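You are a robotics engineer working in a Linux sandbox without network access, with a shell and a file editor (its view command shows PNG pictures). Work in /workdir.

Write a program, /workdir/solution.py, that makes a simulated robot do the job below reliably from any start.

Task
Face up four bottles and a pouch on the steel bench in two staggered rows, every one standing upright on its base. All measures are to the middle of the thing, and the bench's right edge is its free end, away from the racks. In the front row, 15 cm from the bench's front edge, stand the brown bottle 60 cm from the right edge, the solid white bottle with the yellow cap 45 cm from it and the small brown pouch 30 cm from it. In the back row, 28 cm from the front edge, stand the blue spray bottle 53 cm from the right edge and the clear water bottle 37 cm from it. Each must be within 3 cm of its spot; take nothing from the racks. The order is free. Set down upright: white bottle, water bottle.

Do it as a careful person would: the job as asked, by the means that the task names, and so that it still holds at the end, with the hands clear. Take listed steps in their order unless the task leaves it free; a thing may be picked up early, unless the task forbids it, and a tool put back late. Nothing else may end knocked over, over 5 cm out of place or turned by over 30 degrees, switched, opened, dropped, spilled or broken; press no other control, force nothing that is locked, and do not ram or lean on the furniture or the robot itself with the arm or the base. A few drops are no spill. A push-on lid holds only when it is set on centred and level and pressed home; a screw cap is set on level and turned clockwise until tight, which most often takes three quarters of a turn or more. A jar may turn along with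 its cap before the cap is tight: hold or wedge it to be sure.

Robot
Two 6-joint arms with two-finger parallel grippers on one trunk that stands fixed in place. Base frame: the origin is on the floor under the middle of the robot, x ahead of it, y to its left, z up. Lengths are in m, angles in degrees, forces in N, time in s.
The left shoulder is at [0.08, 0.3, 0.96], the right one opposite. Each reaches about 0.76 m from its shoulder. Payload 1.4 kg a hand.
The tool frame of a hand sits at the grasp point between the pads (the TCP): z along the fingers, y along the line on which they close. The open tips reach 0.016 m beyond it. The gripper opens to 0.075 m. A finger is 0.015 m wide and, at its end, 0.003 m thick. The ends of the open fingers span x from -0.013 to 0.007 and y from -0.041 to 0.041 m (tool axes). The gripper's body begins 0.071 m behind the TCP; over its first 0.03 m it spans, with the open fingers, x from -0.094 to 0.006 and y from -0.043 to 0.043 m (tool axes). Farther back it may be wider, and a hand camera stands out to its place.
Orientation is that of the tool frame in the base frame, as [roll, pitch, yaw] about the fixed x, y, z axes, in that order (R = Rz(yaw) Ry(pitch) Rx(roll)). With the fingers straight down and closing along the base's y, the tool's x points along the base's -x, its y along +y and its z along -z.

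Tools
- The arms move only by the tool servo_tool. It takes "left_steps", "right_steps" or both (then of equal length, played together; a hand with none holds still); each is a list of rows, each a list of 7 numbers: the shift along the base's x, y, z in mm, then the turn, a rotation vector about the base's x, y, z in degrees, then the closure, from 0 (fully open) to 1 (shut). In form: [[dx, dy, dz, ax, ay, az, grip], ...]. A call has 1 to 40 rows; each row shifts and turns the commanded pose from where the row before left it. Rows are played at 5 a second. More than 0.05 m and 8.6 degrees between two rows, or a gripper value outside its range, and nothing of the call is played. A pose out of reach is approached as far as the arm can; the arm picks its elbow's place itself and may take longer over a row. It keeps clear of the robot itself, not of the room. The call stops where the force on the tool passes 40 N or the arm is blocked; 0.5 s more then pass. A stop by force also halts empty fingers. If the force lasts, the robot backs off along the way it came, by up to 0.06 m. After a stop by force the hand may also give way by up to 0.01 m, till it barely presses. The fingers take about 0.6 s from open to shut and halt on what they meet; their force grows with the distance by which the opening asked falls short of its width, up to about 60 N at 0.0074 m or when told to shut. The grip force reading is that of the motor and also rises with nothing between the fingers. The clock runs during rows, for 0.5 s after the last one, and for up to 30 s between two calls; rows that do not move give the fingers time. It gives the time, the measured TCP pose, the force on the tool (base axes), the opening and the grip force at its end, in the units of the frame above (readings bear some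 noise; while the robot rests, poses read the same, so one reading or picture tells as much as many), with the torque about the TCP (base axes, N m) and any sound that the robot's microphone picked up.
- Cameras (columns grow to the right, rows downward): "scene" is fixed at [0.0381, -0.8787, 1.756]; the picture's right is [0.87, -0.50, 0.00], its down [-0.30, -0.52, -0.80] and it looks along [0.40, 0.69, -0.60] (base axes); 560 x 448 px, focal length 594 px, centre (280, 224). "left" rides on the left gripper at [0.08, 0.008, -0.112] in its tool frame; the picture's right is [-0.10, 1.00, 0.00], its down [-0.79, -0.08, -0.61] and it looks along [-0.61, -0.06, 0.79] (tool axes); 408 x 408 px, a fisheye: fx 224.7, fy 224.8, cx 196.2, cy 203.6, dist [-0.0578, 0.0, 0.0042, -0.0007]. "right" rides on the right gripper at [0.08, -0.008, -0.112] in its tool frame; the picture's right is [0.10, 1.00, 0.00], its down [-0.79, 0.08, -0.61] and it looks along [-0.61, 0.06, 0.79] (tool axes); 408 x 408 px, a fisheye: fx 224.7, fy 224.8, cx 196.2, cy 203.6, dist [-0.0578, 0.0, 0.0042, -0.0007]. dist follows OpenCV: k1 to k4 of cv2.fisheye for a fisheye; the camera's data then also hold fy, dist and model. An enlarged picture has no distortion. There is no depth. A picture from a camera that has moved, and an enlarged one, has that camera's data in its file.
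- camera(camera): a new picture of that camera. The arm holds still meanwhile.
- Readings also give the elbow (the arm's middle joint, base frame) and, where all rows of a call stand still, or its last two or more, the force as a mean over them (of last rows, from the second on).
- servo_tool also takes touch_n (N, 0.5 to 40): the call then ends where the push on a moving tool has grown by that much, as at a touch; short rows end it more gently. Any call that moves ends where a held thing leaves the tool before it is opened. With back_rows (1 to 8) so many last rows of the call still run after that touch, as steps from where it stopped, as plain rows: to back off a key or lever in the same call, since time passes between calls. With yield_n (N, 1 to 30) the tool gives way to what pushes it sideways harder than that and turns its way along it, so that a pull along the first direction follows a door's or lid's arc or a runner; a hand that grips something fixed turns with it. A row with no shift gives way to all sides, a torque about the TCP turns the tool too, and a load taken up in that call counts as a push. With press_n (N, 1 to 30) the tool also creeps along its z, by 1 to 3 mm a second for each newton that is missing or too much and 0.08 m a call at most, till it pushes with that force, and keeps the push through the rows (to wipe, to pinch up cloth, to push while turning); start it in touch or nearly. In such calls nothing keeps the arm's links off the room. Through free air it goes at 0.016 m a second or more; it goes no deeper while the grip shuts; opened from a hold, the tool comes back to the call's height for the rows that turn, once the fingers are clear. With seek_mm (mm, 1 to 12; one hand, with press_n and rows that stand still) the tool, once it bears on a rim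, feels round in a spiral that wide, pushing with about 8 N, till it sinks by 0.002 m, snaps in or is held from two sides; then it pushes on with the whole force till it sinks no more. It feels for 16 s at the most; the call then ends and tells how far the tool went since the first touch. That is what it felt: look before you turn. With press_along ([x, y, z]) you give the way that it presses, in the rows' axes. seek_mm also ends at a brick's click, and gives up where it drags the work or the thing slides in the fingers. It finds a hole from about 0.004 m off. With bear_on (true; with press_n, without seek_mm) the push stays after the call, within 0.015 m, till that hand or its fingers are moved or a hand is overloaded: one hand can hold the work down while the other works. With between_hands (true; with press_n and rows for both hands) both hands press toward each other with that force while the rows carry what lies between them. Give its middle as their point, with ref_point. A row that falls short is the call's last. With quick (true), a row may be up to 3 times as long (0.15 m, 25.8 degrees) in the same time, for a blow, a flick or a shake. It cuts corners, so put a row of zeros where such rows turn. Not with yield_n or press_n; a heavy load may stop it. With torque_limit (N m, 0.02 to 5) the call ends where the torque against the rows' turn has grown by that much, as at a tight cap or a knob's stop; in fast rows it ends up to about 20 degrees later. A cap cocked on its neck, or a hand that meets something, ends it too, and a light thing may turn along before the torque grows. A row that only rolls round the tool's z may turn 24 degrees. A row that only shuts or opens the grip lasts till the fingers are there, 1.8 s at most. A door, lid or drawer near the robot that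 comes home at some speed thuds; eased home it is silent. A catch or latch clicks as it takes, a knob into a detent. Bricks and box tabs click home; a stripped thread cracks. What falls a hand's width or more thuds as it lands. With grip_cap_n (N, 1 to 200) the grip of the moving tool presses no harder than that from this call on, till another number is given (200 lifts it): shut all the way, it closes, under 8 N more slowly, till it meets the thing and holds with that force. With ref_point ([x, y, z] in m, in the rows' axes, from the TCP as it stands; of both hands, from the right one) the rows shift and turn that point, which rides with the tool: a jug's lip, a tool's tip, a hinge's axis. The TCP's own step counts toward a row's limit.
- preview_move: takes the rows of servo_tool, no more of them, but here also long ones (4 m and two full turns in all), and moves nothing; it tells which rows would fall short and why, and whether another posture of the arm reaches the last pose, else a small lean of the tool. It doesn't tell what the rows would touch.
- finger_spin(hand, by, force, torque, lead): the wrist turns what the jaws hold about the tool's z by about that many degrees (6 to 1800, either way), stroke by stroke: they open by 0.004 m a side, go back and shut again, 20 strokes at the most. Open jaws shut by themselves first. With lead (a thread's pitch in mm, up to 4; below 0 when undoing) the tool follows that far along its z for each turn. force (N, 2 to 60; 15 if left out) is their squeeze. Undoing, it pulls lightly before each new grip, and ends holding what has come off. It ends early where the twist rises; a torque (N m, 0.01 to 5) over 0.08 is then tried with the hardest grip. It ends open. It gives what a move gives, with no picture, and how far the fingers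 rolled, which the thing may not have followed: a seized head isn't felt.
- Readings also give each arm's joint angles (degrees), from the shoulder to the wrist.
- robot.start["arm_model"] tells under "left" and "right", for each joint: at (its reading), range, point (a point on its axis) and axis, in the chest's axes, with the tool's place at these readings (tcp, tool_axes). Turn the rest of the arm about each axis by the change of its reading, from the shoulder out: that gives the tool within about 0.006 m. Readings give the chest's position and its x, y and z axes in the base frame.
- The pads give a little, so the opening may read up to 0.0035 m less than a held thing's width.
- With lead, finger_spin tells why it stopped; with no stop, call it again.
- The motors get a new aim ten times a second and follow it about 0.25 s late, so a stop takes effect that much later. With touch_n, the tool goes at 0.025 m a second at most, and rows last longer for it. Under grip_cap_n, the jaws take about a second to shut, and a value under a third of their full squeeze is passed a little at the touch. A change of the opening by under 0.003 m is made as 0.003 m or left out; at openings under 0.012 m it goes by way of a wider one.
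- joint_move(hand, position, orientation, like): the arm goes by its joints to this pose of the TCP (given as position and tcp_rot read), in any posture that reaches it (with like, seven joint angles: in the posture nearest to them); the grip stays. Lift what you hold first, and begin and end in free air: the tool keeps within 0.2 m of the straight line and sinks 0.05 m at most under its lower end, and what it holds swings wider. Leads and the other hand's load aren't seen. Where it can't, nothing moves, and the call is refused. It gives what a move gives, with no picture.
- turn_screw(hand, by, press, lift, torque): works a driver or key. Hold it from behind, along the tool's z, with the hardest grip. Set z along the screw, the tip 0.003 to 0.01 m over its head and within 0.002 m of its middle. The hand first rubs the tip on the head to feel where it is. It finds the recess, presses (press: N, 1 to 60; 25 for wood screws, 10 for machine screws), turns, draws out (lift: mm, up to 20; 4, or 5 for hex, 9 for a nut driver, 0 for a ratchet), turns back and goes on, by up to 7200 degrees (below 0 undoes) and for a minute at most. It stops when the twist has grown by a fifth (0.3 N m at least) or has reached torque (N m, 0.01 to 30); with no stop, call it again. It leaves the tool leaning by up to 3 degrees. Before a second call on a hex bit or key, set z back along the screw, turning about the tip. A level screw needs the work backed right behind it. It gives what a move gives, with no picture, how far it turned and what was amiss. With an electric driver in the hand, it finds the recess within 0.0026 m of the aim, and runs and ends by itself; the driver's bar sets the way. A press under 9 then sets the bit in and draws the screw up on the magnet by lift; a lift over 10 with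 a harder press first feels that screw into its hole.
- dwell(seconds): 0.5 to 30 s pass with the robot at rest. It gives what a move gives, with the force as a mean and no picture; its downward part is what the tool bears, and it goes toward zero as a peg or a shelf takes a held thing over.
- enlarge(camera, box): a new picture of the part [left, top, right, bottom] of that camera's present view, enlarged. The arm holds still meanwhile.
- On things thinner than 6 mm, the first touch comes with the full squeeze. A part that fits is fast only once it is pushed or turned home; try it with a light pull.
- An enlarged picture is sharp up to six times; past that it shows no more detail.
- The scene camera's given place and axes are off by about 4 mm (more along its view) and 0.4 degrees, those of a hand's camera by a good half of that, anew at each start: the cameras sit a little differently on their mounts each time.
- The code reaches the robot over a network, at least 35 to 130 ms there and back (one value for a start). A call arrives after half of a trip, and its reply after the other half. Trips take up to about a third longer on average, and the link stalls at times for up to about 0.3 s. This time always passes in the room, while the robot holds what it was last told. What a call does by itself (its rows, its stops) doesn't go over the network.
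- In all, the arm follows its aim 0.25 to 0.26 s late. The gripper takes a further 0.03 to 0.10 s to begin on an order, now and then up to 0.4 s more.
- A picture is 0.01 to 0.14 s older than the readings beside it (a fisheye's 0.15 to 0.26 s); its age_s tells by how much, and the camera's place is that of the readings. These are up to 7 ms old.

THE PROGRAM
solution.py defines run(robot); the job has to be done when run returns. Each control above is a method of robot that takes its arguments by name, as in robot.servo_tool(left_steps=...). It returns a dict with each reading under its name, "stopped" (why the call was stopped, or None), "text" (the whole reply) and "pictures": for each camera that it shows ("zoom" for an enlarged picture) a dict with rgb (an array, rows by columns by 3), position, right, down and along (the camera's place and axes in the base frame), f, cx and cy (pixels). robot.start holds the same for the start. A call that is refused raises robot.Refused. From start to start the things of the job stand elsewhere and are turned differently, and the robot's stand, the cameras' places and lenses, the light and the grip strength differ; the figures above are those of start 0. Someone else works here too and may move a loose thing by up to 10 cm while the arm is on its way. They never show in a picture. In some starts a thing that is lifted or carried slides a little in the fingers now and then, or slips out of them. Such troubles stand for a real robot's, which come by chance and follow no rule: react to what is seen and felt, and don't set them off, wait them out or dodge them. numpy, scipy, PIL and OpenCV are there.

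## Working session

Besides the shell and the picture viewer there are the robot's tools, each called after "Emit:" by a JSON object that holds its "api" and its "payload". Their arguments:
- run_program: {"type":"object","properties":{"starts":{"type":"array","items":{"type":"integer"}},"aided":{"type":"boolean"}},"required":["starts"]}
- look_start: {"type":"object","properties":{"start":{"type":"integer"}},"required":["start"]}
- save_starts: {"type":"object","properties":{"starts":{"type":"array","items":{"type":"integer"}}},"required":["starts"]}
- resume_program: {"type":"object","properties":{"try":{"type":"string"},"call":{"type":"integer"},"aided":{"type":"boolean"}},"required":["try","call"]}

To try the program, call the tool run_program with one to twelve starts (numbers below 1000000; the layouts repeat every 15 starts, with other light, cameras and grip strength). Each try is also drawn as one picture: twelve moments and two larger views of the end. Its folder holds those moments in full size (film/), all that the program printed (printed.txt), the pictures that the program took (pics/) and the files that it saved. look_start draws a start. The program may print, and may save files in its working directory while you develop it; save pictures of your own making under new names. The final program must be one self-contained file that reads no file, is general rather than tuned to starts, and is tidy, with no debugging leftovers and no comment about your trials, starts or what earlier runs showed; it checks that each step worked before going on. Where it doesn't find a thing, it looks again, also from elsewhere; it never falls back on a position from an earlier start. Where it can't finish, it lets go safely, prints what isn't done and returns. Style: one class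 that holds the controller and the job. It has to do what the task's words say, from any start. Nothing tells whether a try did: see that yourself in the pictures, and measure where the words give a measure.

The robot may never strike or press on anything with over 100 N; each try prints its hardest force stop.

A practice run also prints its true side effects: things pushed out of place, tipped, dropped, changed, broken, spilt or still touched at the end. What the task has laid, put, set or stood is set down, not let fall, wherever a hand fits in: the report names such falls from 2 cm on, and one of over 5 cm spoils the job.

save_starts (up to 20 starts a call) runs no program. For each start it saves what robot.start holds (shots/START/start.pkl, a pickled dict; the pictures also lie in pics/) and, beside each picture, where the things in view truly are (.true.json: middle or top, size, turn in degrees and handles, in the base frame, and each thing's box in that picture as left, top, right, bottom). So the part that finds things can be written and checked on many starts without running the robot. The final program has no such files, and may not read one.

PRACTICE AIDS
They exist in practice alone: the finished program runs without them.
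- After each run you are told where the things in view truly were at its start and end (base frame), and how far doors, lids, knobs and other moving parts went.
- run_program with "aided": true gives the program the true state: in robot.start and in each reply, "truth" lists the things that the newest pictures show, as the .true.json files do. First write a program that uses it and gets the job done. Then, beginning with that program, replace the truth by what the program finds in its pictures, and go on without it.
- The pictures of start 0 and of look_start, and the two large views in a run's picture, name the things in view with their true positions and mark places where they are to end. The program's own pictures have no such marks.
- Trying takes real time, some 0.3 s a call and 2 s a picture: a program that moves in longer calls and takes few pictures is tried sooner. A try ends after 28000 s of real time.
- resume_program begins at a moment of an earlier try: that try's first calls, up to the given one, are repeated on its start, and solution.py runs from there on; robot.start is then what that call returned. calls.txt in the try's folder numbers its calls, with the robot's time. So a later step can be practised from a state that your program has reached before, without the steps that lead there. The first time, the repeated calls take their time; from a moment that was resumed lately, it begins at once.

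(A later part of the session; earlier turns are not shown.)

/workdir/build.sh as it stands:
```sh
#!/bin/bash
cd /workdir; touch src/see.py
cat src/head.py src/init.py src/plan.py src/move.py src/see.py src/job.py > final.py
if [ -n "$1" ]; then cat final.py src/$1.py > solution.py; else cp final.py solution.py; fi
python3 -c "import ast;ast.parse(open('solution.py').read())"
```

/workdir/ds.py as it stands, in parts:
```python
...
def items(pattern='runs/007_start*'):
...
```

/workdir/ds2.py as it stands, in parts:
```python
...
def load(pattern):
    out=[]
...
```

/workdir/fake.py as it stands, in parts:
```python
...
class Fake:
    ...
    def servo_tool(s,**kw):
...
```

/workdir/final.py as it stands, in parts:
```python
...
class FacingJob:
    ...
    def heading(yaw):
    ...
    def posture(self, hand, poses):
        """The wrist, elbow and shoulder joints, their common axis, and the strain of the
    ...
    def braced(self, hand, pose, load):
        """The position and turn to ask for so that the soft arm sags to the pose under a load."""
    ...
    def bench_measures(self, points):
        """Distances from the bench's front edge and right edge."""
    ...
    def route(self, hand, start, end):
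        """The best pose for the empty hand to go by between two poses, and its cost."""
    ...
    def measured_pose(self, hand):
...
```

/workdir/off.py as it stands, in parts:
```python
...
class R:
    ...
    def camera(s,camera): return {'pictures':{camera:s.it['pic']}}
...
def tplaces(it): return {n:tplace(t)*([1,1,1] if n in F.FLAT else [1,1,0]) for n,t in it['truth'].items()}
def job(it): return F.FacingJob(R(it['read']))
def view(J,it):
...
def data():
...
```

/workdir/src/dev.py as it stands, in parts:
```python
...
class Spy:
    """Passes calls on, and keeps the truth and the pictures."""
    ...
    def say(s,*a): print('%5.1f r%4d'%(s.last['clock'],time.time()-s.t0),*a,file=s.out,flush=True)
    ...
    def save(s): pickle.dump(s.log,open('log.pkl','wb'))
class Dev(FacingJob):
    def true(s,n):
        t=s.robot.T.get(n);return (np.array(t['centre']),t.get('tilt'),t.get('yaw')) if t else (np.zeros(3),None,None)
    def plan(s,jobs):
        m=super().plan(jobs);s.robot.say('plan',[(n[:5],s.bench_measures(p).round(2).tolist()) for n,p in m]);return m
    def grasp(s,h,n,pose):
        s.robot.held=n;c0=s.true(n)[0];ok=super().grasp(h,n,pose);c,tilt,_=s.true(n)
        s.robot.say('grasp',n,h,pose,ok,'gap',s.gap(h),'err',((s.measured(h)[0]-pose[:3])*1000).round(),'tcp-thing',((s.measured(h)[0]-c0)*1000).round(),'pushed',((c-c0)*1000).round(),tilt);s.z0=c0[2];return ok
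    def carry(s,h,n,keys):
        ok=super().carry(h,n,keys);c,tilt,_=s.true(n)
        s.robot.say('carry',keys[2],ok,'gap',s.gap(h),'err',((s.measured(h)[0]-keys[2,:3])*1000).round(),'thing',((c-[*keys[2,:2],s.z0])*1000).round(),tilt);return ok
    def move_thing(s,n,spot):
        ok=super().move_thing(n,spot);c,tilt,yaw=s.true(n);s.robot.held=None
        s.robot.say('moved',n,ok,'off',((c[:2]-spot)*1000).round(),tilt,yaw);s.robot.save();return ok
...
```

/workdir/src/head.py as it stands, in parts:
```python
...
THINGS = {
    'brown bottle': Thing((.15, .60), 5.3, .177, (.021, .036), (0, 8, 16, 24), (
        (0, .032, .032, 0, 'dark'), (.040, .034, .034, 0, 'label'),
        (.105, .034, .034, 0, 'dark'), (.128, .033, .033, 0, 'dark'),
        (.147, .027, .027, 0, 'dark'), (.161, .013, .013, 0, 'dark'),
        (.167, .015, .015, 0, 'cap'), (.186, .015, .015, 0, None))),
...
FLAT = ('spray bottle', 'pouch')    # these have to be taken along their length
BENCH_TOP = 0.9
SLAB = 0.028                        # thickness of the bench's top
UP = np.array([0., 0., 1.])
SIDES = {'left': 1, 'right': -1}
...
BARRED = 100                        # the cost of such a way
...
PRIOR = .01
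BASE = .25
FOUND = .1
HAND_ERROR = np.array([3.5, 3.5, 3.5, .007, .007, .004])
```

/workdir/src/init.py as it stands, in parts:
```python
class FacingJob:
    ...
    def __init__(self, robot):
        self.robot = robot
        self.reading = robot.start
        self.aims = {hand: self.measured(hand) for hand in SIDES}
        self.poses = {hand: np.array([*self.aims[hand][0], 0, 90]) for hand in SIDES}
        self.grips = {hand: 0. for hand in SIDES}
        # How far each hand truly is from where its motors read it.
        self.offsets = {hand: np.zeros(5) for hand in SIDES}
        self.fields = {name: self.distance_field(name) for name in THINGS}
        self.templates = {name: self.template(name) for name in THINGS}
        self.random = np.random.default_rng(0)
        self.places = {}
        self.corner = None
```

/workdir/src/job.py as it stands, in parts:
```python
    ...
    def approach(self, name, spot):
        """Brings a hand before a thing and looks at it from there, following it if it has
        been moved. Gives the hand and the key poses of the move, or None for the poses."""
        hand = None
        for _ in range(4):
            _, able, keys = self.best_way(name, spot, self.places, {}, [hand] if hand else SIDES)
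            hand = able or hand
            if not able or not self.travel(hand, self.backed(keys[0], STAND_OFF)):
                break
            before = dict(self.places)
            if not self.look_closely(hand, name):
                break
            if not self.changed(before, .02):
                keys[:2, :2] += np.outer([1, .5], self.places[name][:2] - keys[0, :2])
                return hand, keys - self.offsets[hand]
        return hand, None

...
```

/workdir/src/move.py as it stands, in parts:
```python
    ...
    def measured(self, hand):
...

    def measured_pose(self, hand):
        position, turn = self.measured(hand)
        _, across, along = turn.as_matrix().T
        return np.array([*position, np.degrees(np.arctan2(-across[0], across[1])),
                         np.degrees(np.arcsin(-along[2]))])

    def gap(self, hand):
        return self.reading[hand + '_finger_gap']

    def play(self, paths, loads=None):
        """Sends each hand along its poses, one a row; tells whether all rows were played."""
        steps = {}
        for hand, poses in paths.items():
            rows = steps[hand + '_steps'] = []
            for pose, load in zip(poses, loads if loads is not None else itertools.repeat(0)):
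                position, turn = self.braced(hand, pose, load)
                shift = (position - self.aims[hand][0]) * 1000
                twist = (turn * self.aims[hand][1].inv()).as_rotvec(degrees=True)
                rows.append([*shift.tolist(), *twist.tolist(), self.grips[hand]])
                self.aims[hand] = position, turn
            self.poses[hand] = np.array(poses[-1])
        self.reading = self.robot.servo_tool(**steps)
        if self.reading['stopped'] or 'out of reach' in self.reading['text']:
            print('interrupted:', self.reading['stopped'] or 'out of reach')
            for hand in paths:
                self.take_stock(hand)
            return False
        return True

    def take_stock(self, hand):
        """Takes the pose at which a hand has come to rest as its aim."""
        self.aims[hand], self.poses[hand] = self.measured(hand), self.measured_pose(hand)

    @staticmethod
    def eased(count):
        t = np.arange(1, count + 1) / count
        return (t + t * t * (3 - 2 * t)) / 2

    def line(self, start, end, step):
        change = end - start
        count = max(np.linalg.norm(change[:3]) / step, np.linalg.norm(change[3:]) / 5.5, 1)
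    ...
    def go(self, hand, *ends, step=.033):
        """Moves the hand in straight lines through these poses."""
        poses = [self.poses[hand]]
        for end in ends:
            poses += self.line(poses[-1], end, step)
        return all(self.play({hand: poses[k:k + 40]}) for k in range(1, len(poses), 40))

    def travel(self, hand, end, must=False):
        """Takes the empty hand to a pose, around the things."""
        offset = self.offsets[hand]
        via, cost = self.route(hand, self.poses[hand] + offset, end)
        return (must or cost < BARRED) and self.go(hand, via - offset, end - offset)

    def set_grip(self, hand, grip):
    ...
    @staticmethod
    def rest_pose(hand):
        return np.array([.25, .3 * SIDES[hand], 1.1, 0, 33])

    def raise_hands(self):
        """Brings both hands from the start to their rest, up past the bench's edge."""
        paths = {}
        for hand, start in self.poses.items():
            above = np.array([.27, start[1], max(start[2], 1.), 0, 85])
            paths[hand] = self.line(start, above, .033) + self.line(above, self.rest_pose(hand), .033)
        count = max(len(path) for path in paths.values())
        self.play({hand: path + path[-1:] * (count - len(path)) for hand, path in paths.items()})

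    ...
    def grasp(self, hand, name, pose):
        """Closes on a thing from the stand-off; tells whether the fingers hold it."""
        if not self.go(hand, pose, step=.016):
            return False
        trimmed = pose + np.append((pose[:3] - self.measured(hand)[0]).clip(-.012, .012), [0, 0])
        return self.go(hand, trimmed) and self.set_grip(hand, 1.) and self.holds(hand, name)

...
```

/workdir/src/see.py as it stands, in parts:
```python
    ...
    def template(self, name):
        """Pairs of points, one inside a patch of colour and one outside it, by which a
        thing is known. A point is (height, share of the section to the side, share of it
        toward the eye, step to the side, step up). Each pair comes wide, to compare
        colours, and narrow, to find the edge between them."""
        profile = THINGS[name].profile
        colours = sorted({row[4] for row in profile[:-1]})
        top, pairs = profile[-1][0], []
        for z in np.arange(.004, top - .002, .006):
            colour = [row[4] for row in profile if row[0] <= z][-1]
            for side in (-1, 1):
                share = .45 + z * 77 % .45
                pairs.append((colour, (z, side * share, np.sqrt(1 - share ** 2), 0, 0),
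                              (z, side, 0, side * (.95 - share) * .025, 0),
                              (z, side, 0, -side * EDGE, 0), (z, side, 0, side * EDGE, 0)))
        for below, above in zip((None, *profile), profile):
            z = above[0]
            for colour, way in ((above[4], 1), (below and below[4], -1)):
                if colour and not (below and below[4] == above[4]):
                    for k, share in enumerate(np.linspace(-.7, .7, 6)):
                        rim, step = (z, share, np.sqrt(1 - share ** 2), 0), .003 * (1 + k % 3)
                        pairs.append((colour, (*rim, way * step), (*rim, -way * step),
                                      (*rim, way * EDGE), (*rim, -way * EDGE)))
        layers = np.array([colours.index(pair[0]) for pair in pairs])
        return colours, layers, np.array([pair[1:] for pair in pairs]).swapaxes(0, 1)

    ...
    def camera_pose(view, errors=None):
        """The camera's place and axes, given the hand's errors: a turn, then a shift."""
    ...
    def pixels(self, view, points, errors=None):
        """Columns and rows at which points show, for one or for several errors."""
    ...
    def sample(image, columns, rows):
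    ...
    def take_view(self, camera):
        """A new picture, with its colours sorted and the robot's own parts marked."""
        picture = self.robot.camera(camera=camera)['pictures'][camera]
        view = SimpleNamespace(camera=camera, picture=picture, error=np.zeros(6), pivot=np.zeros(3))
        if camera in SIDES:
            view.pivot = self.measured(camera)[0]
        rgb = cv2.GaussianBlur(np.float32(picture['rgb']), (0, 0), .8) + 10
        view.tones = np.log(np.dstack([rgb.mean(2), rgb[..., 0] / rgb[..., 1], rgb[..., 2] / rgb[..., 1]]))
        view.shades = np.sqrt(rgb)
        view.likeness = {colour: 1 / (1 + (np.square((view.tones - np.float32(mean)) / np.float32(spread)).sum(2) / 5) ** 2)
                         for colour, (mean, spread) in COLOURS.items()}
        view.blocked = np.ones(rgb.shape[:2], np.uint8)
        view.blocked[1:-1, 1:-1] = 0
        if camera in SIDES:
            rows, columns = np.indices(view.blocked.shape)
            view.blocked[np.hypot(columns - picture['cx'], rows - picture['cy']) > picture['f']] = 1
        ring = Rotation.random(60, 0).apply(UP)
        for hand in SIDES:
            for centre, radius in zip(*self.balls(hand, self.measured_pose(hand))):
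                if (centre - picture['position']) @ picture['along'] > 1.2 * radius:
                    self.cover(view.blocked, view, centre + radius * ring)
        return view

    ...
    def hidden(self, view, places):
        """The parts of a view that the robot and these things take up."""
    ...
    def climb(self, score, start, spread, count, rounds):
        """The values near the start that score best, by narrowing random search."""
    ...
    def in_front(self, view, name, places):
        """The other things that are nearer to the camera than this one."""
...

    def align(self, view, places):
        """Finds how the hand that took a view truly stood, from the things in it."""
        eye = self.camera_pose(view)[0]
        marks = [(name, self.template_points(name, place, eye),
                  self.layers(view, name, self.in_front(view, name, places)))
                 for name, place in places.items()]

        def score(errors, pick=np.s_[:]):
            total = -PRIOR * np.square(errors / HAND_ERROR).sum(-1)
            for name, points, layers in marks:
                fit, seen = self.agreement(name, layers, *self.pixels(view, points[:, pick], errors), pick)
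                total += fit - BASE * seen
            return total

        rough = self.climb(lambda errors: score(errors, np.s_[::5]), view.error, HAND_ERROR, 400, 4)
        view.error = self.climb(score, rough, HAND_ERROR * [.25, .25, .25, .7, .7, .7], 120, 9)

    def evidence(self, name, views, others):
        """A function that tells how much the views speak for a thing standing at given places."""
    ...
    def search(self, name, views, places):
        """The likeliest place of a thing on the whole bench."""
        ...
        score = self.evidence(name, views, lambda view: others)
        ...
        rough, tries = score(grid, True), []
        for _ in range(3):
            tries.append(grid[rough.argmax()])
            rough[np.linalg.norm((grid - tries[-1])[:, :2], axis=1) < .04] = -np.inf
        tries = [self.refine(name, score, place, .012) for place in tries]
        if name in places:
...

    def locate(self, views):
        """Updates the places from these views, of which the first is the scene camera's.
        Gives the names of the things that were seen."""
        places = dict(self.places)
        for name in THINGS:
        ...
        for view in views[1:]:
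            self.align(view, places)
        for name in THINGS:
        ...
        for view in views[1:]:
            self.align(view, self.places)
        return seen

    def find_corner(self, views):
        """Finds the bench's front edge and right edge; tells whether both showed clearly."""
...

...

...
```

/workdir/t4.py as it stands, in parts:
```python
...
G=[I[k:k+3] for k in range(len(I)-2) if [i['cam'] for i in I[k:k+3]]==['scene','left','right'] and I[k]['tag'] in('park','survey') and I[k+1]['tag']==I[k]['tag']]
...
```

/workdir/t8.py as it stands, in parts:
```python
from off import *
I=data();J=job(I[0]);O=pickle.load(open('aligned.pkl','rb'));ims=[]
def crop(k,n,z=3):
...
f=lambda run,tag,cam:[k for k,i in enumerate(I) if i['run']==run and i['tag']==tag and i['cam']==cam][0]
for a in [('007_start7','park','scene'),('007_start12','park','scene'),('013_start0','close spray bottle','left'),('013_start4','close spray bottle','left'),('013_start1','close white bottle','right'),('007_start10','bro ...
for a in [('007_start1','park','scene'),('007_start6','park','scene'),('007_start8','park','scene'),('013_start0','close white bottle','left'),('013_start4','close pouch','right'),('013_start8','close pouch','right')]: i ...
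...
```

View /workdir/pics/al.png

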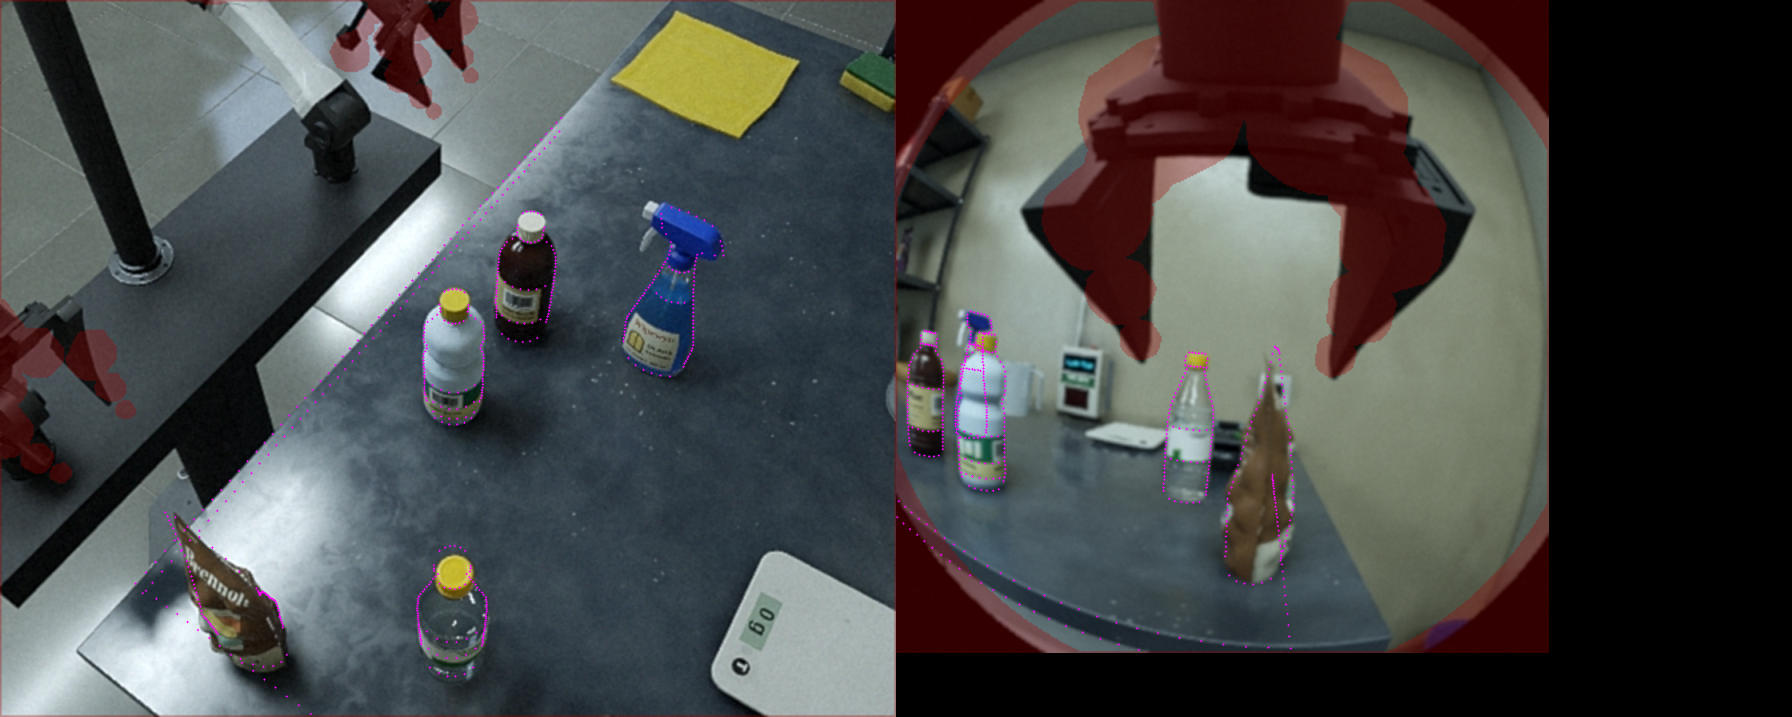

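```bash
cd /workdir && python3 - <<'E'
s=open('src/see.py').read()
a=s.index("    def find_corner")
s=s[:a]+'''    def edge_votes(self, view, shades, corners, front, errors=None):
        """How clearly a view shows the front or the right edge of a bench with these corners."""
        ahead = self.heading(corners[..., 2, None, None])
        along, out = (np.cross(UP, ahead), -ahead) if front else (ahead, np.cross(ahead, UP))
        start = (corners * [1, 1, 0])[..., None, None, :]
        points = (start + np.linspace(.01, .9 if front else .5, 48)[:, None] * along
                  + np.array([-.003, .003, -.007, .007])[:, None, None] * out)
        facing = np.sum((view.picture['position'] - start) * out, -1)[..., 0, 0] > .05
        total = 0
        for level, shown in ((BENCH_TOP, True), (BENCH_TOP - SLAB, facing)):
            sides = self.sample(shades, *self.pixels(view, points + level * UP, errors))
            steps = np.nan_to_num(sides[..., ::2, :, :] - sides[..., 1::2, :, :])
            steps /= np.linalg.norm(steps, axis=-1, keepdims=True) + 1.5
            stretches = steps.reshape(*steps.shape[:-2], 4, 12, 3).mean(-2)
            total = total + shown * np.linalg.norm(stretches, axis=-1).mean((-1, -2))
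        return total

    def find_corner(self, views):
        """Finds the bench's front edge and right edge; tells whether both showed clearly."""
        clear = [np.where(cv2.dilate(np.uint8(self.hidden(view, self.places)), np.ones((11, 11)))[..., None],
                          np.float32(np.nan), view.shades) for view in views]

        def edge(corners, front):
            return sum(self.edge_votes(view, shades, corners, front) for view, shades in zip(views, clear))

        nearest = np.min(list(self.places.values()), 0)[:2] - .02
        grid = np.array(list(itertools.product(nearest[0] - np.arange(0, .35, .004), [nearest[1]],
                                               np.arange(-10, 10.1, 1))))
        votes = edge(grid, True)
        corner = grid[votes.argmax()]
        self.edge_worth = [votes.max(), votes[abs(grid[:, 0] - corner[0]) > .015].max()]
        grid = corner - np.outer(np.arange(0, .45, .003), np.cross(UP, self.heading(corner[2])))
        votes = edge(grid, False)
        self.edge_worth += [votes.max(), votes[abs(grid[:, 1] - grid[votes.argmax(), 1]) > .025].max()]
        self.corner = self.climb(lambda corners: edge(corners, True) + edge(corners, False),
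                                 grid[votes.argmax()], [.003, .003, .4], 48, 5)
'''
open('src/see.py','w').write(s)
E
./build.sh dev
cat > t10.py <<'E'
from t4 import *
O=pickle.load(open('located.pkl','rb'))
def one(k):
    g=G[k];J=job(g[0]);V=[view(J,it) for it in g];J.places=O[k][1];edge=g[2]['edge']-[.007,.010];P=tplaces(g[2])
    for v,e in zip(V,O[k][0]): v.error=e
    J.find_corner(V)
    rel=1000*np.array([J.bench_measures(J.places.get(n,np.full(3,np.nan)))-(P[n][:2]-edge) for n in F.THINGS])
    return '%d %s %s %.1f | %s | %s'%(k,g[0]['run'][4:],np.round(J.edge_worth,2),J.corner[2],np.nanmedian(rel,0).round(),abs(rel-np.nanmedian(rel,0)).max(1).round()),rel
if __name__=='__main__':
    cv2.setNumThreads(1)
    with Pool(2) as p: R=p.map(one,range(len(G)))
    for k,r in enumerate(R):
        if k<12 or k%3==0 or not abs(r[1]).max()<13: print(r[0])
    R=np.array([r[1] for r in R]);print(np.nanmean(R,0).T,np.nanstd(R,0).T,np.nanmax(abs(R)))
E
export OMP_NUM_THREADS=1 OPENBLAS_NUM_THREADS=1; time python3 t10.py
```

```text
0 start1 [0.86 0.57 0.41 0.32] -0.2 | [-4.  0.] | [0. 2. 2. 1. 3.]
1 start2 [1.5  1.27 1.32 0.88] 0.7 | [3. 1.] | [3. 0. 6. 5. 4.]
2 start3 [1.98 1.63 1.04 0.31] 0.8 | [ 2. -1.] | [2. 0. 6. 4. 2.]
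3 start4 [1.6  1.05 1.75 0.51] 0.7 | [7. 8.] | [0. 1. 3. 1. 6.]
4 start6 [1.16 0.78 0.73 0.25] 0.1 | [-3. -7.] | [3. 0. 5. 5. 1.]
5 start7 [1.08 0.92 0.56 0.3 ] -0.1 | [-4. -4.] | [1. 0. 6. 1. 1.]
6 start8 [0.88 0.6  0.64 0.38] -0.1 | [ 0. -3.] | [1. 1. 6. 3. 3.]
7 start9 [1.57 1.04 0.46 0.28] 0.1 | [4. 2.] | [1. 0. 7. 3. 1.]
8 start10 [1.94 1.32 0.6  0.23] 0.1 | [-0. -6.] | [1. 0. 6. 3. 1.]
9 start11 [1.68 1.31 1.32 0.39] 0.6 | [3. 2.] | [1. 1. 4. 2. 3.]
10 start12 [1.58 1.06 0.75 0.17] 0.2 | [ 4. -7.] | [ 1.  0. 10.  3.  2.]
11 start13 [1.83 1.44 0.46 0.28] 1.0 | [-4.  5.] | [2. 0. 7. 7. 4.]
12 start0 [1.77 1.22 1.88 0.45] 0.7 | [2. 2.] | [2. 0. 8. 2. 3.]
15 start0 [1.61 1.11 1.84 0.52] 0.9 | [3. 3.] | [3. 1. 7. 0. 3.]
18 start0 [1.51 1.14 1.89 0.5 ] 0.8 | [5. 2.] | [3. 0. 9. 1. 3.]
21 start0 [1.71 1.29 1.66 0.32] 0.4 | [6. 4.] | [2. 0. 4. 2. 2.]
24 start1 [0.82 0.53 0.42 0.3 ] -0.1 | [-4.  0.] | [0. 1. 2. 0. 4.]
27 start1 [0.79 0.59 0.17 0.12] -0.3 | [-2. -7.] | [1. 0. 4. 2. 1.]
30 start1 [0.75 0.49 0.41 0.35] -0.4 | [-1.  5.] | [0. 0. 2. 4. 1.]
33 start4 [1.68 1.07 1.8  0.65] 0.5 | [6. 6.] | [1. 2. 4. 2. 5.]
36 start4 [1.69 1.12 1.82 0.57] 0.4 | [3. 8.] | [3. 0. 7. 4. 9.]
39 start4 [1.45 0.9  1.8  0.57] 0.6 | [3. 7.] | [4. 0. 5. 3. 3.]
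42 start8 [0.88 0.61 0.67 0.4 ] 0.2 | [ 3. -2.] | [1. 1. 6. 4. 3.]
45 start8 [1.   0.63 0.64 0.23] 0.1 | [-1. -3.] | [1. 2. 6. 4. 5.]
48 start8 [0.69 0.52 0.64 0.55] 0.5 | [-2. -1.] | [3. 1. 4. 3. 4.]
[[ 2.479  1.999 -2.383  3.175  0.847]
 [ 2.742  1.255 -0.15   2.96  -0.797]] [[3.822 3.706 3.819 4.27  2.568]
 [4.987 4.276 3.74  5.446 3.483]] 12.526990057139976
real	0m27.604s
user	0m38.713s
sys	0m3.256s
```

```bash
cd /workdir && cat > t11.py <<'E'
from off import *
I=data();O=pickle.load(open('aligned.pkl','rb'));J=job(I[0])
R={}
for it,o in zip(I,O):
    if it['cam']=='scene' : continue
    J.reading=it['read'];p=J.measured_pose(it['cam']);a=J.heading(p[3]);l=np.cross(F.UP,a);e=o[0]
    tag=it['tag'].replace('close ','').split()[0];tag='rest' if tag in('park','survey') else tag
    r=np.array([e[:3]@a,e[:3]@l,e[2],e[3:]@a*1e3,e[3:]@l*1e3,e[5]*1e3]);R.setdefault((tag,it['cam']),[]).append(r)
    if it['run'] in('013_start0','013_start4') and (tag!='rest' or len(R[tag,it['cam']])%4==0): print(it['run'][4:],it['cam'],tag,p.round(2),r.round(1))
for k,v in sorted(R.items()): print(k,len(v),np.mean(v,0).round(1),np.std(v,0).round(1))
E
python3 t11.py
```

```text
start0 left spray [ 0.59  0.28  1.12 -0.18 16.1 ] [ 0.1  3.   0.9  0.8  4.2 -4.5]
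start0 left brown [  0.64   0.16   1.08 -30.1    8.1 ] [ -1.4   1.7   0.4   4.2   4.7 -10.1]
start0 left spray [ 0.41  0.11  1.12 -0.02 16.8 ] [ 0.1  2.2  0.5  6.6  3.4 -5.4]
start0 left rest [ 0.25  0.3   1.1   0.03 32.3 ] [-0.8  0.9  0.2  1.4  0.4 -7.1]
start0 right rest [ 0.25 -0.3   1.1  -0.07 33.3 ] [-0.5  3.3 -0.2  3.4  0.2 -1.3]
start0 left spray [ 0.45  0.12  1.12  2.02 16.5 ] [ 0.5  1.8  0.5  5.8  2.3 -6.6]
start0 left spray [ 0.48  0.14  1.12  4.19 16.6 ] [ 0.1  2.   0.3  7.   3.2 -8.4]
start0 right white [ 0.63 -0.05  1.09 20.1   0.33] [ -0.4   5.9  -0.5   7.3  -2.7 -14.1]
start0 left white [  0.45   0.09   1.09 -29.1    0.45] [-0.1  1.   0.7  8.8  3.1 -9.4]
start0 left rest [ 0.25  0.3   1.1  -0.18 32.7 ] [-0.8  1.   0.3  1.6 -1.1 -6.8]
start0 right rest [ 0.25 -0.3   1.11 -0.29 30.99] [-0.4  3.1  0.1  4.1 -0.7 -4.2]
start0 right pouch [ 0.44 -0.19  1.1  -0.09 22.6 ] [-3.1  2.3 -0.4  1.5 -5.  -4.5]
start0 right water [ 0.62 -0.18  1.12 -0.16  6.53] [ 0.2  5.8 -0.6  9.3 -0.3 -9.7]
start0 right pouch [ 0.4  -0.28  1.1  -0.1  30.5 ] [-1.2  3.7 -0.9 -1.2  0.2 -4.4]
start4 left rest [ 0.25  0.3   1.1  -0.05 33.2 ] [ 1.9 -4.5 -3.2 -7.2  1.5  1.8]
start4 right rest [ 0.25 -0.3   1.1  -0.18 33.2 ] [1.7 0.8 1.7 2.3 4.  1.5]
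start4 left brown [  0.63   0.05   1.08 -19.6    0.21] [  4.3  -3.4  -1.  -17.    0.5   5.8]
start4 left spray [ 0.6   0.19  1.12 -0.3   0.78] [  2.6  -2.2  -1.9 -11.2   4.2   7.7]
start4 left spray [ 0.56  0.08  1.12 -0.9   0.4 ] [  2.4  -2.5  -1.8 -10.2   4.1   6.6]
start4 left brown [  0.42  -0.04   1.08 -39.1    8.6 ] [  4.4  -3.   -1.2 -11.6  -5.2   5.3]
start4 left rest [ 0.25  0.3   1.1   0.15 33.2 ] [  2.3  -4.4  -3.2 -10.7   0.3   4.8]
start4 right rest [ 0.25 -0.3   1.1  -0.   33.2 ] [ 1.5  0.5  1.7  3.5  3.4 -0.2]
start4 right white [ 0.63 -0.13  1.09  9.77  8.09] [ 0.2  2.5  2.2  2.4  0.6 -8. ]
start4 right pouch [ 0.47 -0.28  1.09  0.14 24.7 ] [ 1.1  1.2  2.   2.9  1.2 -4.5]
start4 right water [ 0.6  -0.29  1.11 -0.31 16.  ] [ 0.7  4.   2.1  2.1  1.9 -2.7]
start4 right pouch [ 0.4  -0.38  1.09 -0.41 24.9 ] [ 1.8  0.9  1.2  0.3  7.5 -0.1]
start4 left rest [ 0.25  0.3   1.1   0.23 32.8 ] [  2.3  -4.9  -3.  -12.    0.1   3.5]
start4 right rest [ 0.25 -0.3   1.1  -0.53 32.  ] [ 1.3  0.   0.8 -5.3  8.5 -1.8]
start4 right pouch [ 0.45 -0.18  1.09  0.2  24.7 ] [-0.1  1.8  0.6 -1.6  2.9 -4.7]
('brown', 'left') 29 [ 1.3 -0.7  0.  -5.8 -2.  -0.2] [2.8 2.9 1.  5.9 3.5 9. ]
('pouch', 'right') 23 [-0.2  0.9  0.5 -0.3  0.5 -0.2] [1.4 2.3 1.1 2.4 3.4 4.1]
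('rest', 'left') 51 [ 0.5 -2.3 -0.5 -3.9  1.7  0.1] [2.5 2.6 1.6 4.5 2.3 3.9]
('rest', 'right') 51 [ 0.2  0.1  0.5 -0.3  2.  -0.5] [1.  2.4 0.9 3.6 3.1 3.3]
('spray', 'left') 22 [ 0.9  0.2 -0.2 -1.8  1.7 -0.3] [2.8 2.4 1.3 5.4 2.  5.7]
('water', 'right') 16 [ 0.3  1.2  0.1 -1.4  1.1 -2.1] [1.9 2.4 1.2 5.9 2.4 5.9]
('white', 'left') 1 [-0.1  1.   0.7  8.8  3.1 -9.4] [0. 0. 0. 0. 0. 0.]
('white', 'right') 16 [-0.6  1.8  0.  -1.1  0.1 -3.4] [1.5 2.9 1.2 5.8 3.7 7.2]
```

```bash
cd /workdir && python3 - <<'E'
s=open('src/see.py').read()
s=s.replace("        for z in np.arange(.004, top - .002, .006):\n","        for z in [*np.arange(.004, top - .02, .006), *np.arange(top - .018, top - .002, .002)]:\n")
s=s.replace("""                    for k, share in enumerate(np.linspace(-.7, .7, 6)):""","""                    for k, share in enumerate(np.linspace(-.7, .7, 12 if z == top else 6)):""")
s=s.replace("""            view.pivot = self.measured(camera)[0]
""","""            view.pivot, view.error = self.measured(camera)[0], self.errors[camera]
""")
s=s.replace('''    def align(self, view, places):
        """Finds how the hand that took a view truly stood, from the things in it."""
        eye = self.camera_pose(view)[0]
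''','''    def align(self, view, places, target):
        """Finds how the hand that took a view truly stood, from the things in it."""
        eye, likely = self.camera_pose(view)[0], .7 * self.errors[view.camera]
''')
s=s.replace("total = -PRIOR * np.square(errors / HAND_ERROR).sum(-1)","total = -PRIOR * np.square((errors - likely) / HAND_ERROR).sum(-1)")
s=s.replace("                total += fit - BASE * seen\n            return total\n\n        rough","                total += (fit - BASE * seen) * (3 if name == target else 1)\n            return total\n\n        rough")
s=s.replace('''    def locate(self, views):
        """Updates the places from these views, of which the first is the scene camera's.
        Gives the names of the things that were seen."""
''','''    def locate(self, views, target=None):
        """Updates the places from these views, of which the first is the scene camera's.
        Gives the names of the things that were seen."""
''')
s=s.replace("self.align(view, places)","self.align(view, places, None)")
s=s.replace("            self.align(view, self.places)\n","            self.align(view, self.places, target)\n            self.errors[view.camera] = view.error\n")
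s=s.replace('''        self.corner = self.climb(lambda corners: edge(corners, True) + edge(corners, False),
                                 grid[votes.argmax()], [.003, .003, .4], 48, 5)
''','''        corner = self.climb(lambda corners: edge(corners, True) + edge(corners, False),
                            grid[votes.argmax()], [.003, .003, .4], 48, 5)
        if min(edge(corner, True), edge(corner, False)) > .3:
            self.corner = corner + [LIP, LIP, 0]

    def survey(self):
        """Looks over the bench, and again from elsewhere while something isn't found."""
        for lookout in LOOKOUTS:
            for hand in SIDES:
                self.retire(hand, lookout)
            views = [self.take_view(camera) for camera in ('scene', *SIDES)]
            self.seen = self.locate(views)
            if self.corner is None and len(self.seen) >= 3:
                self.find_corner(views)
            if self.corner is not None and self.seen == set(THINGS):
                break
        for hand in SIDES:
            self.retire(hand)

    def look_closely(self, hand, name):
        """Looks at a thing from just before it; tells whether the hand's camera shows it."""
        views = [self.take_view(camera) for camera in ('scene', hand)]
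        if name not in self.locate(views, name):
            return False
        score = self.evidence(name, views[1:], lambda view: self.in_front(view, name, self.places))
        self.close_worth = score(self.places[name])
        return score(self.places[name]) > FOUND
''')
open('src/see.py','w').write(s)

h=open('src/head.py').read()
h=h.replace("HAND_ERROR = np.array([3.5, 3.5, 3.5, .007, .007, .004])\n","""HAND_ERROR = np.array([3, 3, 2.5, .007, .007, .006])
LIP = .004
# Poses of the left hand, mirrored for the right one, from which the bench is looked over.
# The first is the hand's rest.
LOOKOUTS = ((.25, .3, 1.1, 0, 33), (.24, .32, 1.22, 0, 45), (.25, .2, 1.16, 0, 33),
            (.26, .42, 1.18, -20, 33))
""")
open('src/head.py','w').write(h)

i=open('src/init.py').read()
i=i.replace("""        # How far each hand truly is from where its motors read it.
        self.offsets = {hand: np.zeros(5) for hand in SIDES}
""","""        # How each hand is truly turned and shifted from where its motors read it.
        self.errors = {hand: np.zeros(6) for hand in SIDES}
""").replace("        self.corner = None\n","        self.seen = set()\n        self.corner = None\n")
open('src/init.py','w').write(i)

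m=open('src/move.py').read()
a=m.index("    def measured_pose");b=m.index("    def take_stock")
m=m[:a]+'''    def measured_pose(self, hand):
        """The pose at which a hand truly stands."""
        (position, turn), error = self.measured(hand), self.errors[hand]
        _, across, along = (Rotation.from_rotvec(error[:3], degrees=True) * turn).as_matrix().T
        return np.array([*position + error[3:], np.degrees(np.arctan2(-across[0], across[1])),
                         np.degrees(np.arcsin(-along[2]))])

    def gap(self, hand):
        return self.reading[hand + '_finger_gap']

    def steps(self, hand, poses, loads):
        """The shifts (mm) and turns that take the hand's aim along these poses."""
        steps, error = [], self.errors[hand]
        for pose, load in zip(poses, loads):
            position, turn = self.braced(hand, pose, load)
            position = position - error[3:]
            turn = Rotation.from_rotvec(-error[:3], degrees=True) * turn
            steps.append([*(position - self.aims[hand][0]) * 1000,
                          *(turn * self.aims[hand][1].inv()).as_rotvec(degrees=True)])
            self.aims[hand] = position, turn
        self.poses[hand] = np.array(poses[-1])
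        return np.array(steps)

    def play(self, paths, loads=itertools.repeat(0)):
        """Sends each hand along its poses, one a row; tells whether all rows were played."""
        steps = np.array([self.steps(hand, poses, loads) for hand, poses in paths.items()])
        sizes = np.linalg.norm(steps.reshape(len(paths), -1, 2, 3), axis=-1) / [48, 8.3]
        parts = sizes.max((0, 2)).astype(int) + 1
        steps = np.repeat(steps / parts[:, None], parts, 1).tolist()
        for first in range(0, parts.sum(), 40):
            self.reading = self.robot.servo_tool(**{
                hand + '_steps': [row + [self.grips[hand]] for row in rows[first:first + 40]]
                for hand, rows in zip(paths, steps)})
            if self.reading['stopped'] or 'out of reach' in self.reading['text']:
                for hand in paths:
                    self.take_stock(hand)
                return False
        return True

'''+m[b:]
m=m.replace("        return all(self.play({hand: poses[k:k + 40]}) for k in range(1, len(poses), 40))\n","        return self.play({hand: poses[1:]})\n")
m=m.replace("""        offset = self.offsets[hand]
        via, cost = self.route(hand, self.poses[hand] + offset, end)
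        return (must or cost < BARRED) and self.go(hand, via - offset, end - offset)
""","""        via, cost = self.route(hand, self.poses[hand], end)
        return (must or cost < BARRED) and self.go(hand, via, end)
""")
m=m.replace('''    def rest_pose(hand):
        return np.array([.25, .3 * SIDES[hand], 1.1, 0, 33])
''','''    def mirrored(hand, pose):
        return np.array(pose) * [1, SIDES[hand], 1, SIDES[hand], 1]

    def retire(self, hand, lookout=LOOKOUTS[0]):
        """Takes the empty hand to one of its lookouts."""
        pose = self.mirrored(hand, lookout)
        for _ in range(3):
            if np.allclose(self.poses[hand], pose) or self.travel(hand, pose, must=True):
                break
''')
m=m.replace("self.line(above, self.rest_pose(hand), .033)","self.line(above, self.mirrored(hand, LOOKOUTS[0]), .033)")
m=m.replace("""        for _ in range(3):
            if self.travel(hand, self.rest_pose(hand), must=True):
                break
""","        self.retire(hand)\n")
m=m.replace("(pose[:3] - self.measured(hand)[0]).clip","(pose - self.measured_pose(hand))[:3].clip")
open('src/move.py','w').write(m)
j=open('src/job.py').read()
j=j.replace("return hand, keys - self.offsets[hand]","return hand, keys")
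open('src/job.py','w').write(j)

d=open('src/dev.py').read()
a=d.index("class Dev(")
d=d[:a]+'''def tyaw(t):
    if 'yaw' in t: return t['yaw']
    c=np.array(t['corners']);d=c[0]-c[2];return round((np.degrees(np.arctan2(d[1],d[0]))+90)%180-90)
class Dev(FacingJob):
    def true(s,n):
        t=s.robot.T.get(n);return (np.array(t['centre']),t.get('tilt'),tyaw(t)) if t else (np.zeros(3),None,None)
    def plan(s,jobs):
        m=super().plan(jobs);s.robot.say('plan',[(n[:5],s.bench_measures(p).round(2).tolist()) for n,p in m]);return m
    def locate(s,views,target=None):
        seen=super().locate(views,target);T=s.robot.T
        s.robot.say('  see',' '.join('%s %.1f(%.0f,%.0f%s)'%(n[:3],s.worth[n],*((s.places[n][:2]-(s.true(n)[0][:2] if T else 0))*1000),',%.0f'%(s.places[n][2]-(s.true(n)[2] or 0)) if n in FLAT else '') if n in s.places else n[:3]+' ?' for n in THINGS),*[v.camera[0]+str((v.error*[1,1,1,1e3,1e3,1e3]).round().astype(int).tolist()).replace(' ','') for v in views[1:]],'' if len(seen)==5 else 'UNSEEN %s'%(set(THINGS)-seen))
        return seen
    def find_corner(s,views):
        super().find_corner(views);s.robot.say('corner',s.corner,s.robot.corner,np.round(s.edge_worth,2))
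    def survey(s):
        s.robot.tag='survey';super().survey()
    def look_closely(s,h,n):
        s.robot.tag='close '+n;s.close_worth=None;ok=super().look_closely(h,n)
        if not ok or s.close_worth<.25: s.robot.say('CLOSE LOOK',n,ok,s.close_worth)
        return ok
    def grasp(s,h,n,pose):
        s.robot.held=n;c0=s.true(n)[0];ok=super().grasp(h,n,pose);c,tilt,_=s.true(n)
        if s.robot.T: s.robot.tag='held';s.robot.camera(camera='scene');c,tilt,_=s.true(n)
        s.robot.say('grasp',n,h,pose,ok,'gap',s.gap(h),'err',((s.measured_pose(h)-pose)[:3]*1000).round(),'pushed',((c-c0)*1000).round(),tilt);s.z0=c0[2];return ok
    def carry(s,h,n,keys):
        ok=super().carry(h,n,keys);c,tilt,_=s.true(n)
        s.robot.say('carry',keys[2],ok,'gap',s.gap(h),'err',((s.measured_pose(h)-keys[2])[:3]*1000).round(),*(['thing',((c-[*keys[2,:2],s.z0])*1000).round(),tilt] if s.robot.T else []));return ok
    def move_thing(s,n,spot):
        ok=super().move_thing(n,spot);c,tilt,yaw=s.true(n);s.robot.held=None
        s.robot.say('moved',n,ok,*(['off',((c[:2]-spot)*1000).round(),tilt,yaw] if s.robot.T else []));s.robot.save();return ok
def run(robot):
    spy=Spy(robot);job=Dev(spy)
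    try: job.run()
    finally:
        spy.save()
        if spy.T: print('true misses',{n[:5]:((job.true(n)[0][:2]-spy.corner[:2]-THINGS[n].spot)*1000).round().tolist() for n in THINGS})
'''
open('src/dev.py','w').write(d)
E
./build.sh dev; export OMP_NUM_THREADS=1 OPENBLAS_NUM_THREADS=1; sed -i "s/edge=g\[2\]\['edge'\]-\[.007,.010\]/edge=g[2]['edge']-[.003,.006]/" t4.py t10.py; python3 t4.py '[0,3,6,10,11,36]'; python3 - <<'E'
import sys;sys.path.insert(0,'/workdir')
from off import *
J=job(data()[0])
for l in F.LOOKOUTS: print(J.posture('left',np.array(l,float))[2])
E
cat fake.py
```

```text
3 007_start4 corner [0.5 0.2 0.5] [1.69 1.12 1.76 0.56] rel   2,  8   3,  7  -2,  5   3, 10  -1,  3 yaw [-1.  0.] w 1.1 4 [-2.  8.  5.]
0 007_start1 corner [-12.3  -9.2  -0.2] [0.89 0.56 0.4  0.31] rel  -4,  0  -2,  1  -6, -2  -5, -0  -0,  2 yaw [-2.  0.] w 1.0 5 [-12.  -6.   2.]
6 007_start8 corner [-5.7  0.3  0.2] [0.93 0.61 0.61 0.38] rel  -1, -1  -2, -3  -7, -2   1,  2  -2, -5 yaw [-0.  0.] w 1.2 6 [-12.  -1.  15.]
10 007_start12 corner [-2.6  1.4 -0.2] [1.74 0.95 0.74 0.18] rel   3, -6   3, -5  -6,  4   5, -5   3, -6 yaw [0. 0.] w 1.1 6 [-9. 10. 10.]
11 007_start13 corner [ -5.9 -11.9   0.6] [1.83 1.16 0.45 0.28] rel  -0,  6  -1,  4  -5,  3  -0, 10  -2,  1 yaw [-3.  0.] w 1.0 6 [ -6. -14.  -7.]
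36 013_start4 corner [-5.5 -0.7  0.3] [1.67 1.17 1.86 0.58] rel   4, 12   4,  8  -3,  1   7, 12   1, -0 yaw [-4.  0.] w 0.8 6 [-8.  4.  1.]
51 [[ 0.781  0.958 -4.738  1.854 -0.215]
 [ 3.189  2.04   1.426  4.665 -0.933]] [[2.801 2.55  1.832 3.776 1.752]
 [6.021 4.84  2.829 6.303 3.501]] 11.961374106909117
0.09618431255204395
inf
0.2021395907987703
inf
import pickle,numpy as np,json,glob,sys,os
from scipy.spatial.transform import Rotation as Rot
class Fake:
    class Refused(Exception): pass
    def __init__(s,n):
        s.start=pickle.load(open(f'/workdir/shots/{n}/start.pkl','rb'));T={}
        for f in glob.glob(f'/workdir/shots/{n}/pics/*.true.json'):
            j=json.load(open(f))
            for t in (j['things'] if isinstance(j,dict) else j): T[t['name']]=t
        s.T=T;s.start['truth']=list(T.values());s.o=dict(s.start);s.o['pictures']={};s.held={}
    def camera(s,camera): return dict(stopped=None,text='',truth=[dict(t) for t in s.T.values()],pictures={})
    def servo_tool(s,**kw):
        o=s.o=dict(s.o)
        for h in('left','right'):
            rows=kw.get(h+'_steps')
            if not rows: continue
            assert len(rows)<=40
            P=np.array(o[h+'_position']);P0=P.copy();R=Rot.from_euler('xyz',o[h+'_tcp_rot'],degrees=True)
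            for r in rows:
                assert np.linalg.norm(r[:3])<50 and np.linalg.norm(r[3:6])<8.6,r
                P=P+np.array(r[:3])/1000;R=Rot.from_rotvec(r[3:6],degrees=True)*R
            o[h+'_position']=P.tolist();o[h+'_tcp_rot']=R.as_euler('xyz',degrees=True).tolist()
            if r[6]:
                if h not in s.held: s.held[h]=min((t for t in s.T.values() if 'bottle' in t['name'] or 'pouch' in t['name']),key=lambda t:np.linalg.norm(P[:2]-t['centre'][:2]))
                t=s.held[h];t['centre']=[*P[:2],t['centre'][2]];o[h+'_finger_gap']=.002 if 'pouch' in t['name'] else .026
            else: s.held.pop(h,0);o[h+'_finger_gap']=.075
        o['clock']+=len(rows or kw['left_steps'])*.2+.6;o['truth']=[dict(t) for t in s.T.values()];return o
if __name__=='__main__':
    import runpy;os.chdir('/tmp');runpy.run_path('/workdir/solution.py')['run'](Fake(int(sys.argv[1])));print(open('log.txt').read())
```

```bash
cd /workdir && python3 - <<'E'
from off import *
J=job(data()[0])
for l in [(.24,.32,1.22,0,45),(.27,.32,1.2,0,45),(.27,.3,1.18,0,42),(.3,.3,1.22,0,45),(.27,.3,1.2,0,33),(.28,.42,1.16,0,33),(.28,.4,1.16,10,33),(.28,.42,1.18,20,33),(.26,.2,1.16,0,33),(.26,.16,1.14,-10,33)]:
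    p=np.array(l,float);j,_,s=J.posture('left',p);print(l,s,j[0])
E
```

```text
(0.24, 0.32, 1.22, 0, 45) inf [0.103 0.309 1.422]
(0.27, 0.32, 1.2, 0, 45) inf [0.132 0.312 1.401]
(0.27, 0.3, 1.18, 0, 42) 0.3587722371567879 [0.121 0.3   1.373]
(0.3, 0.3, 1.22, 0, 45) inf [0.161 0.3   1.421]
(0.27, 0.3, 1.2, 0, 33) 0.04591655014616582 [0.092 0.3   1.368]
(0.28, 0.42, 1.16, 0, 33) 0.011725919323977579 [0.13 0.38 1.34]
(0.28, 0.4, 1.16, 10, 33) 0.0 [0.118 0.344 1.331]
(0.28, 0.42, 1.18, 20, 33) 0.0 [0.122 0.345 1.349]
(0.26, 0.2, 1.16, 0, 33) 0.07145721202456197 [0.111 0.24  1.34 ]
(0.26, 0.16, 1.14, -10, 33) 0.0 [0.114 0.225 1.317]
```

```bash
cd /workdir && python3 - <<'E'
h=open('src/head.py').read()
h=h.replace("""(.24, .32, 1.22, 0, 45), (.25, .2, 1.16, 0, 33),
            (.26, .42, 1.18, -20, 33))""","""(.27, .3, 1.2, 0, 35), (.26, .18, 1.15, -5, 33),
            (.28, .42, 1.16, 0, 33))""")
open('src/head.py','w').write(h)
E
./build.sh dev
```

```text
(no output)
```

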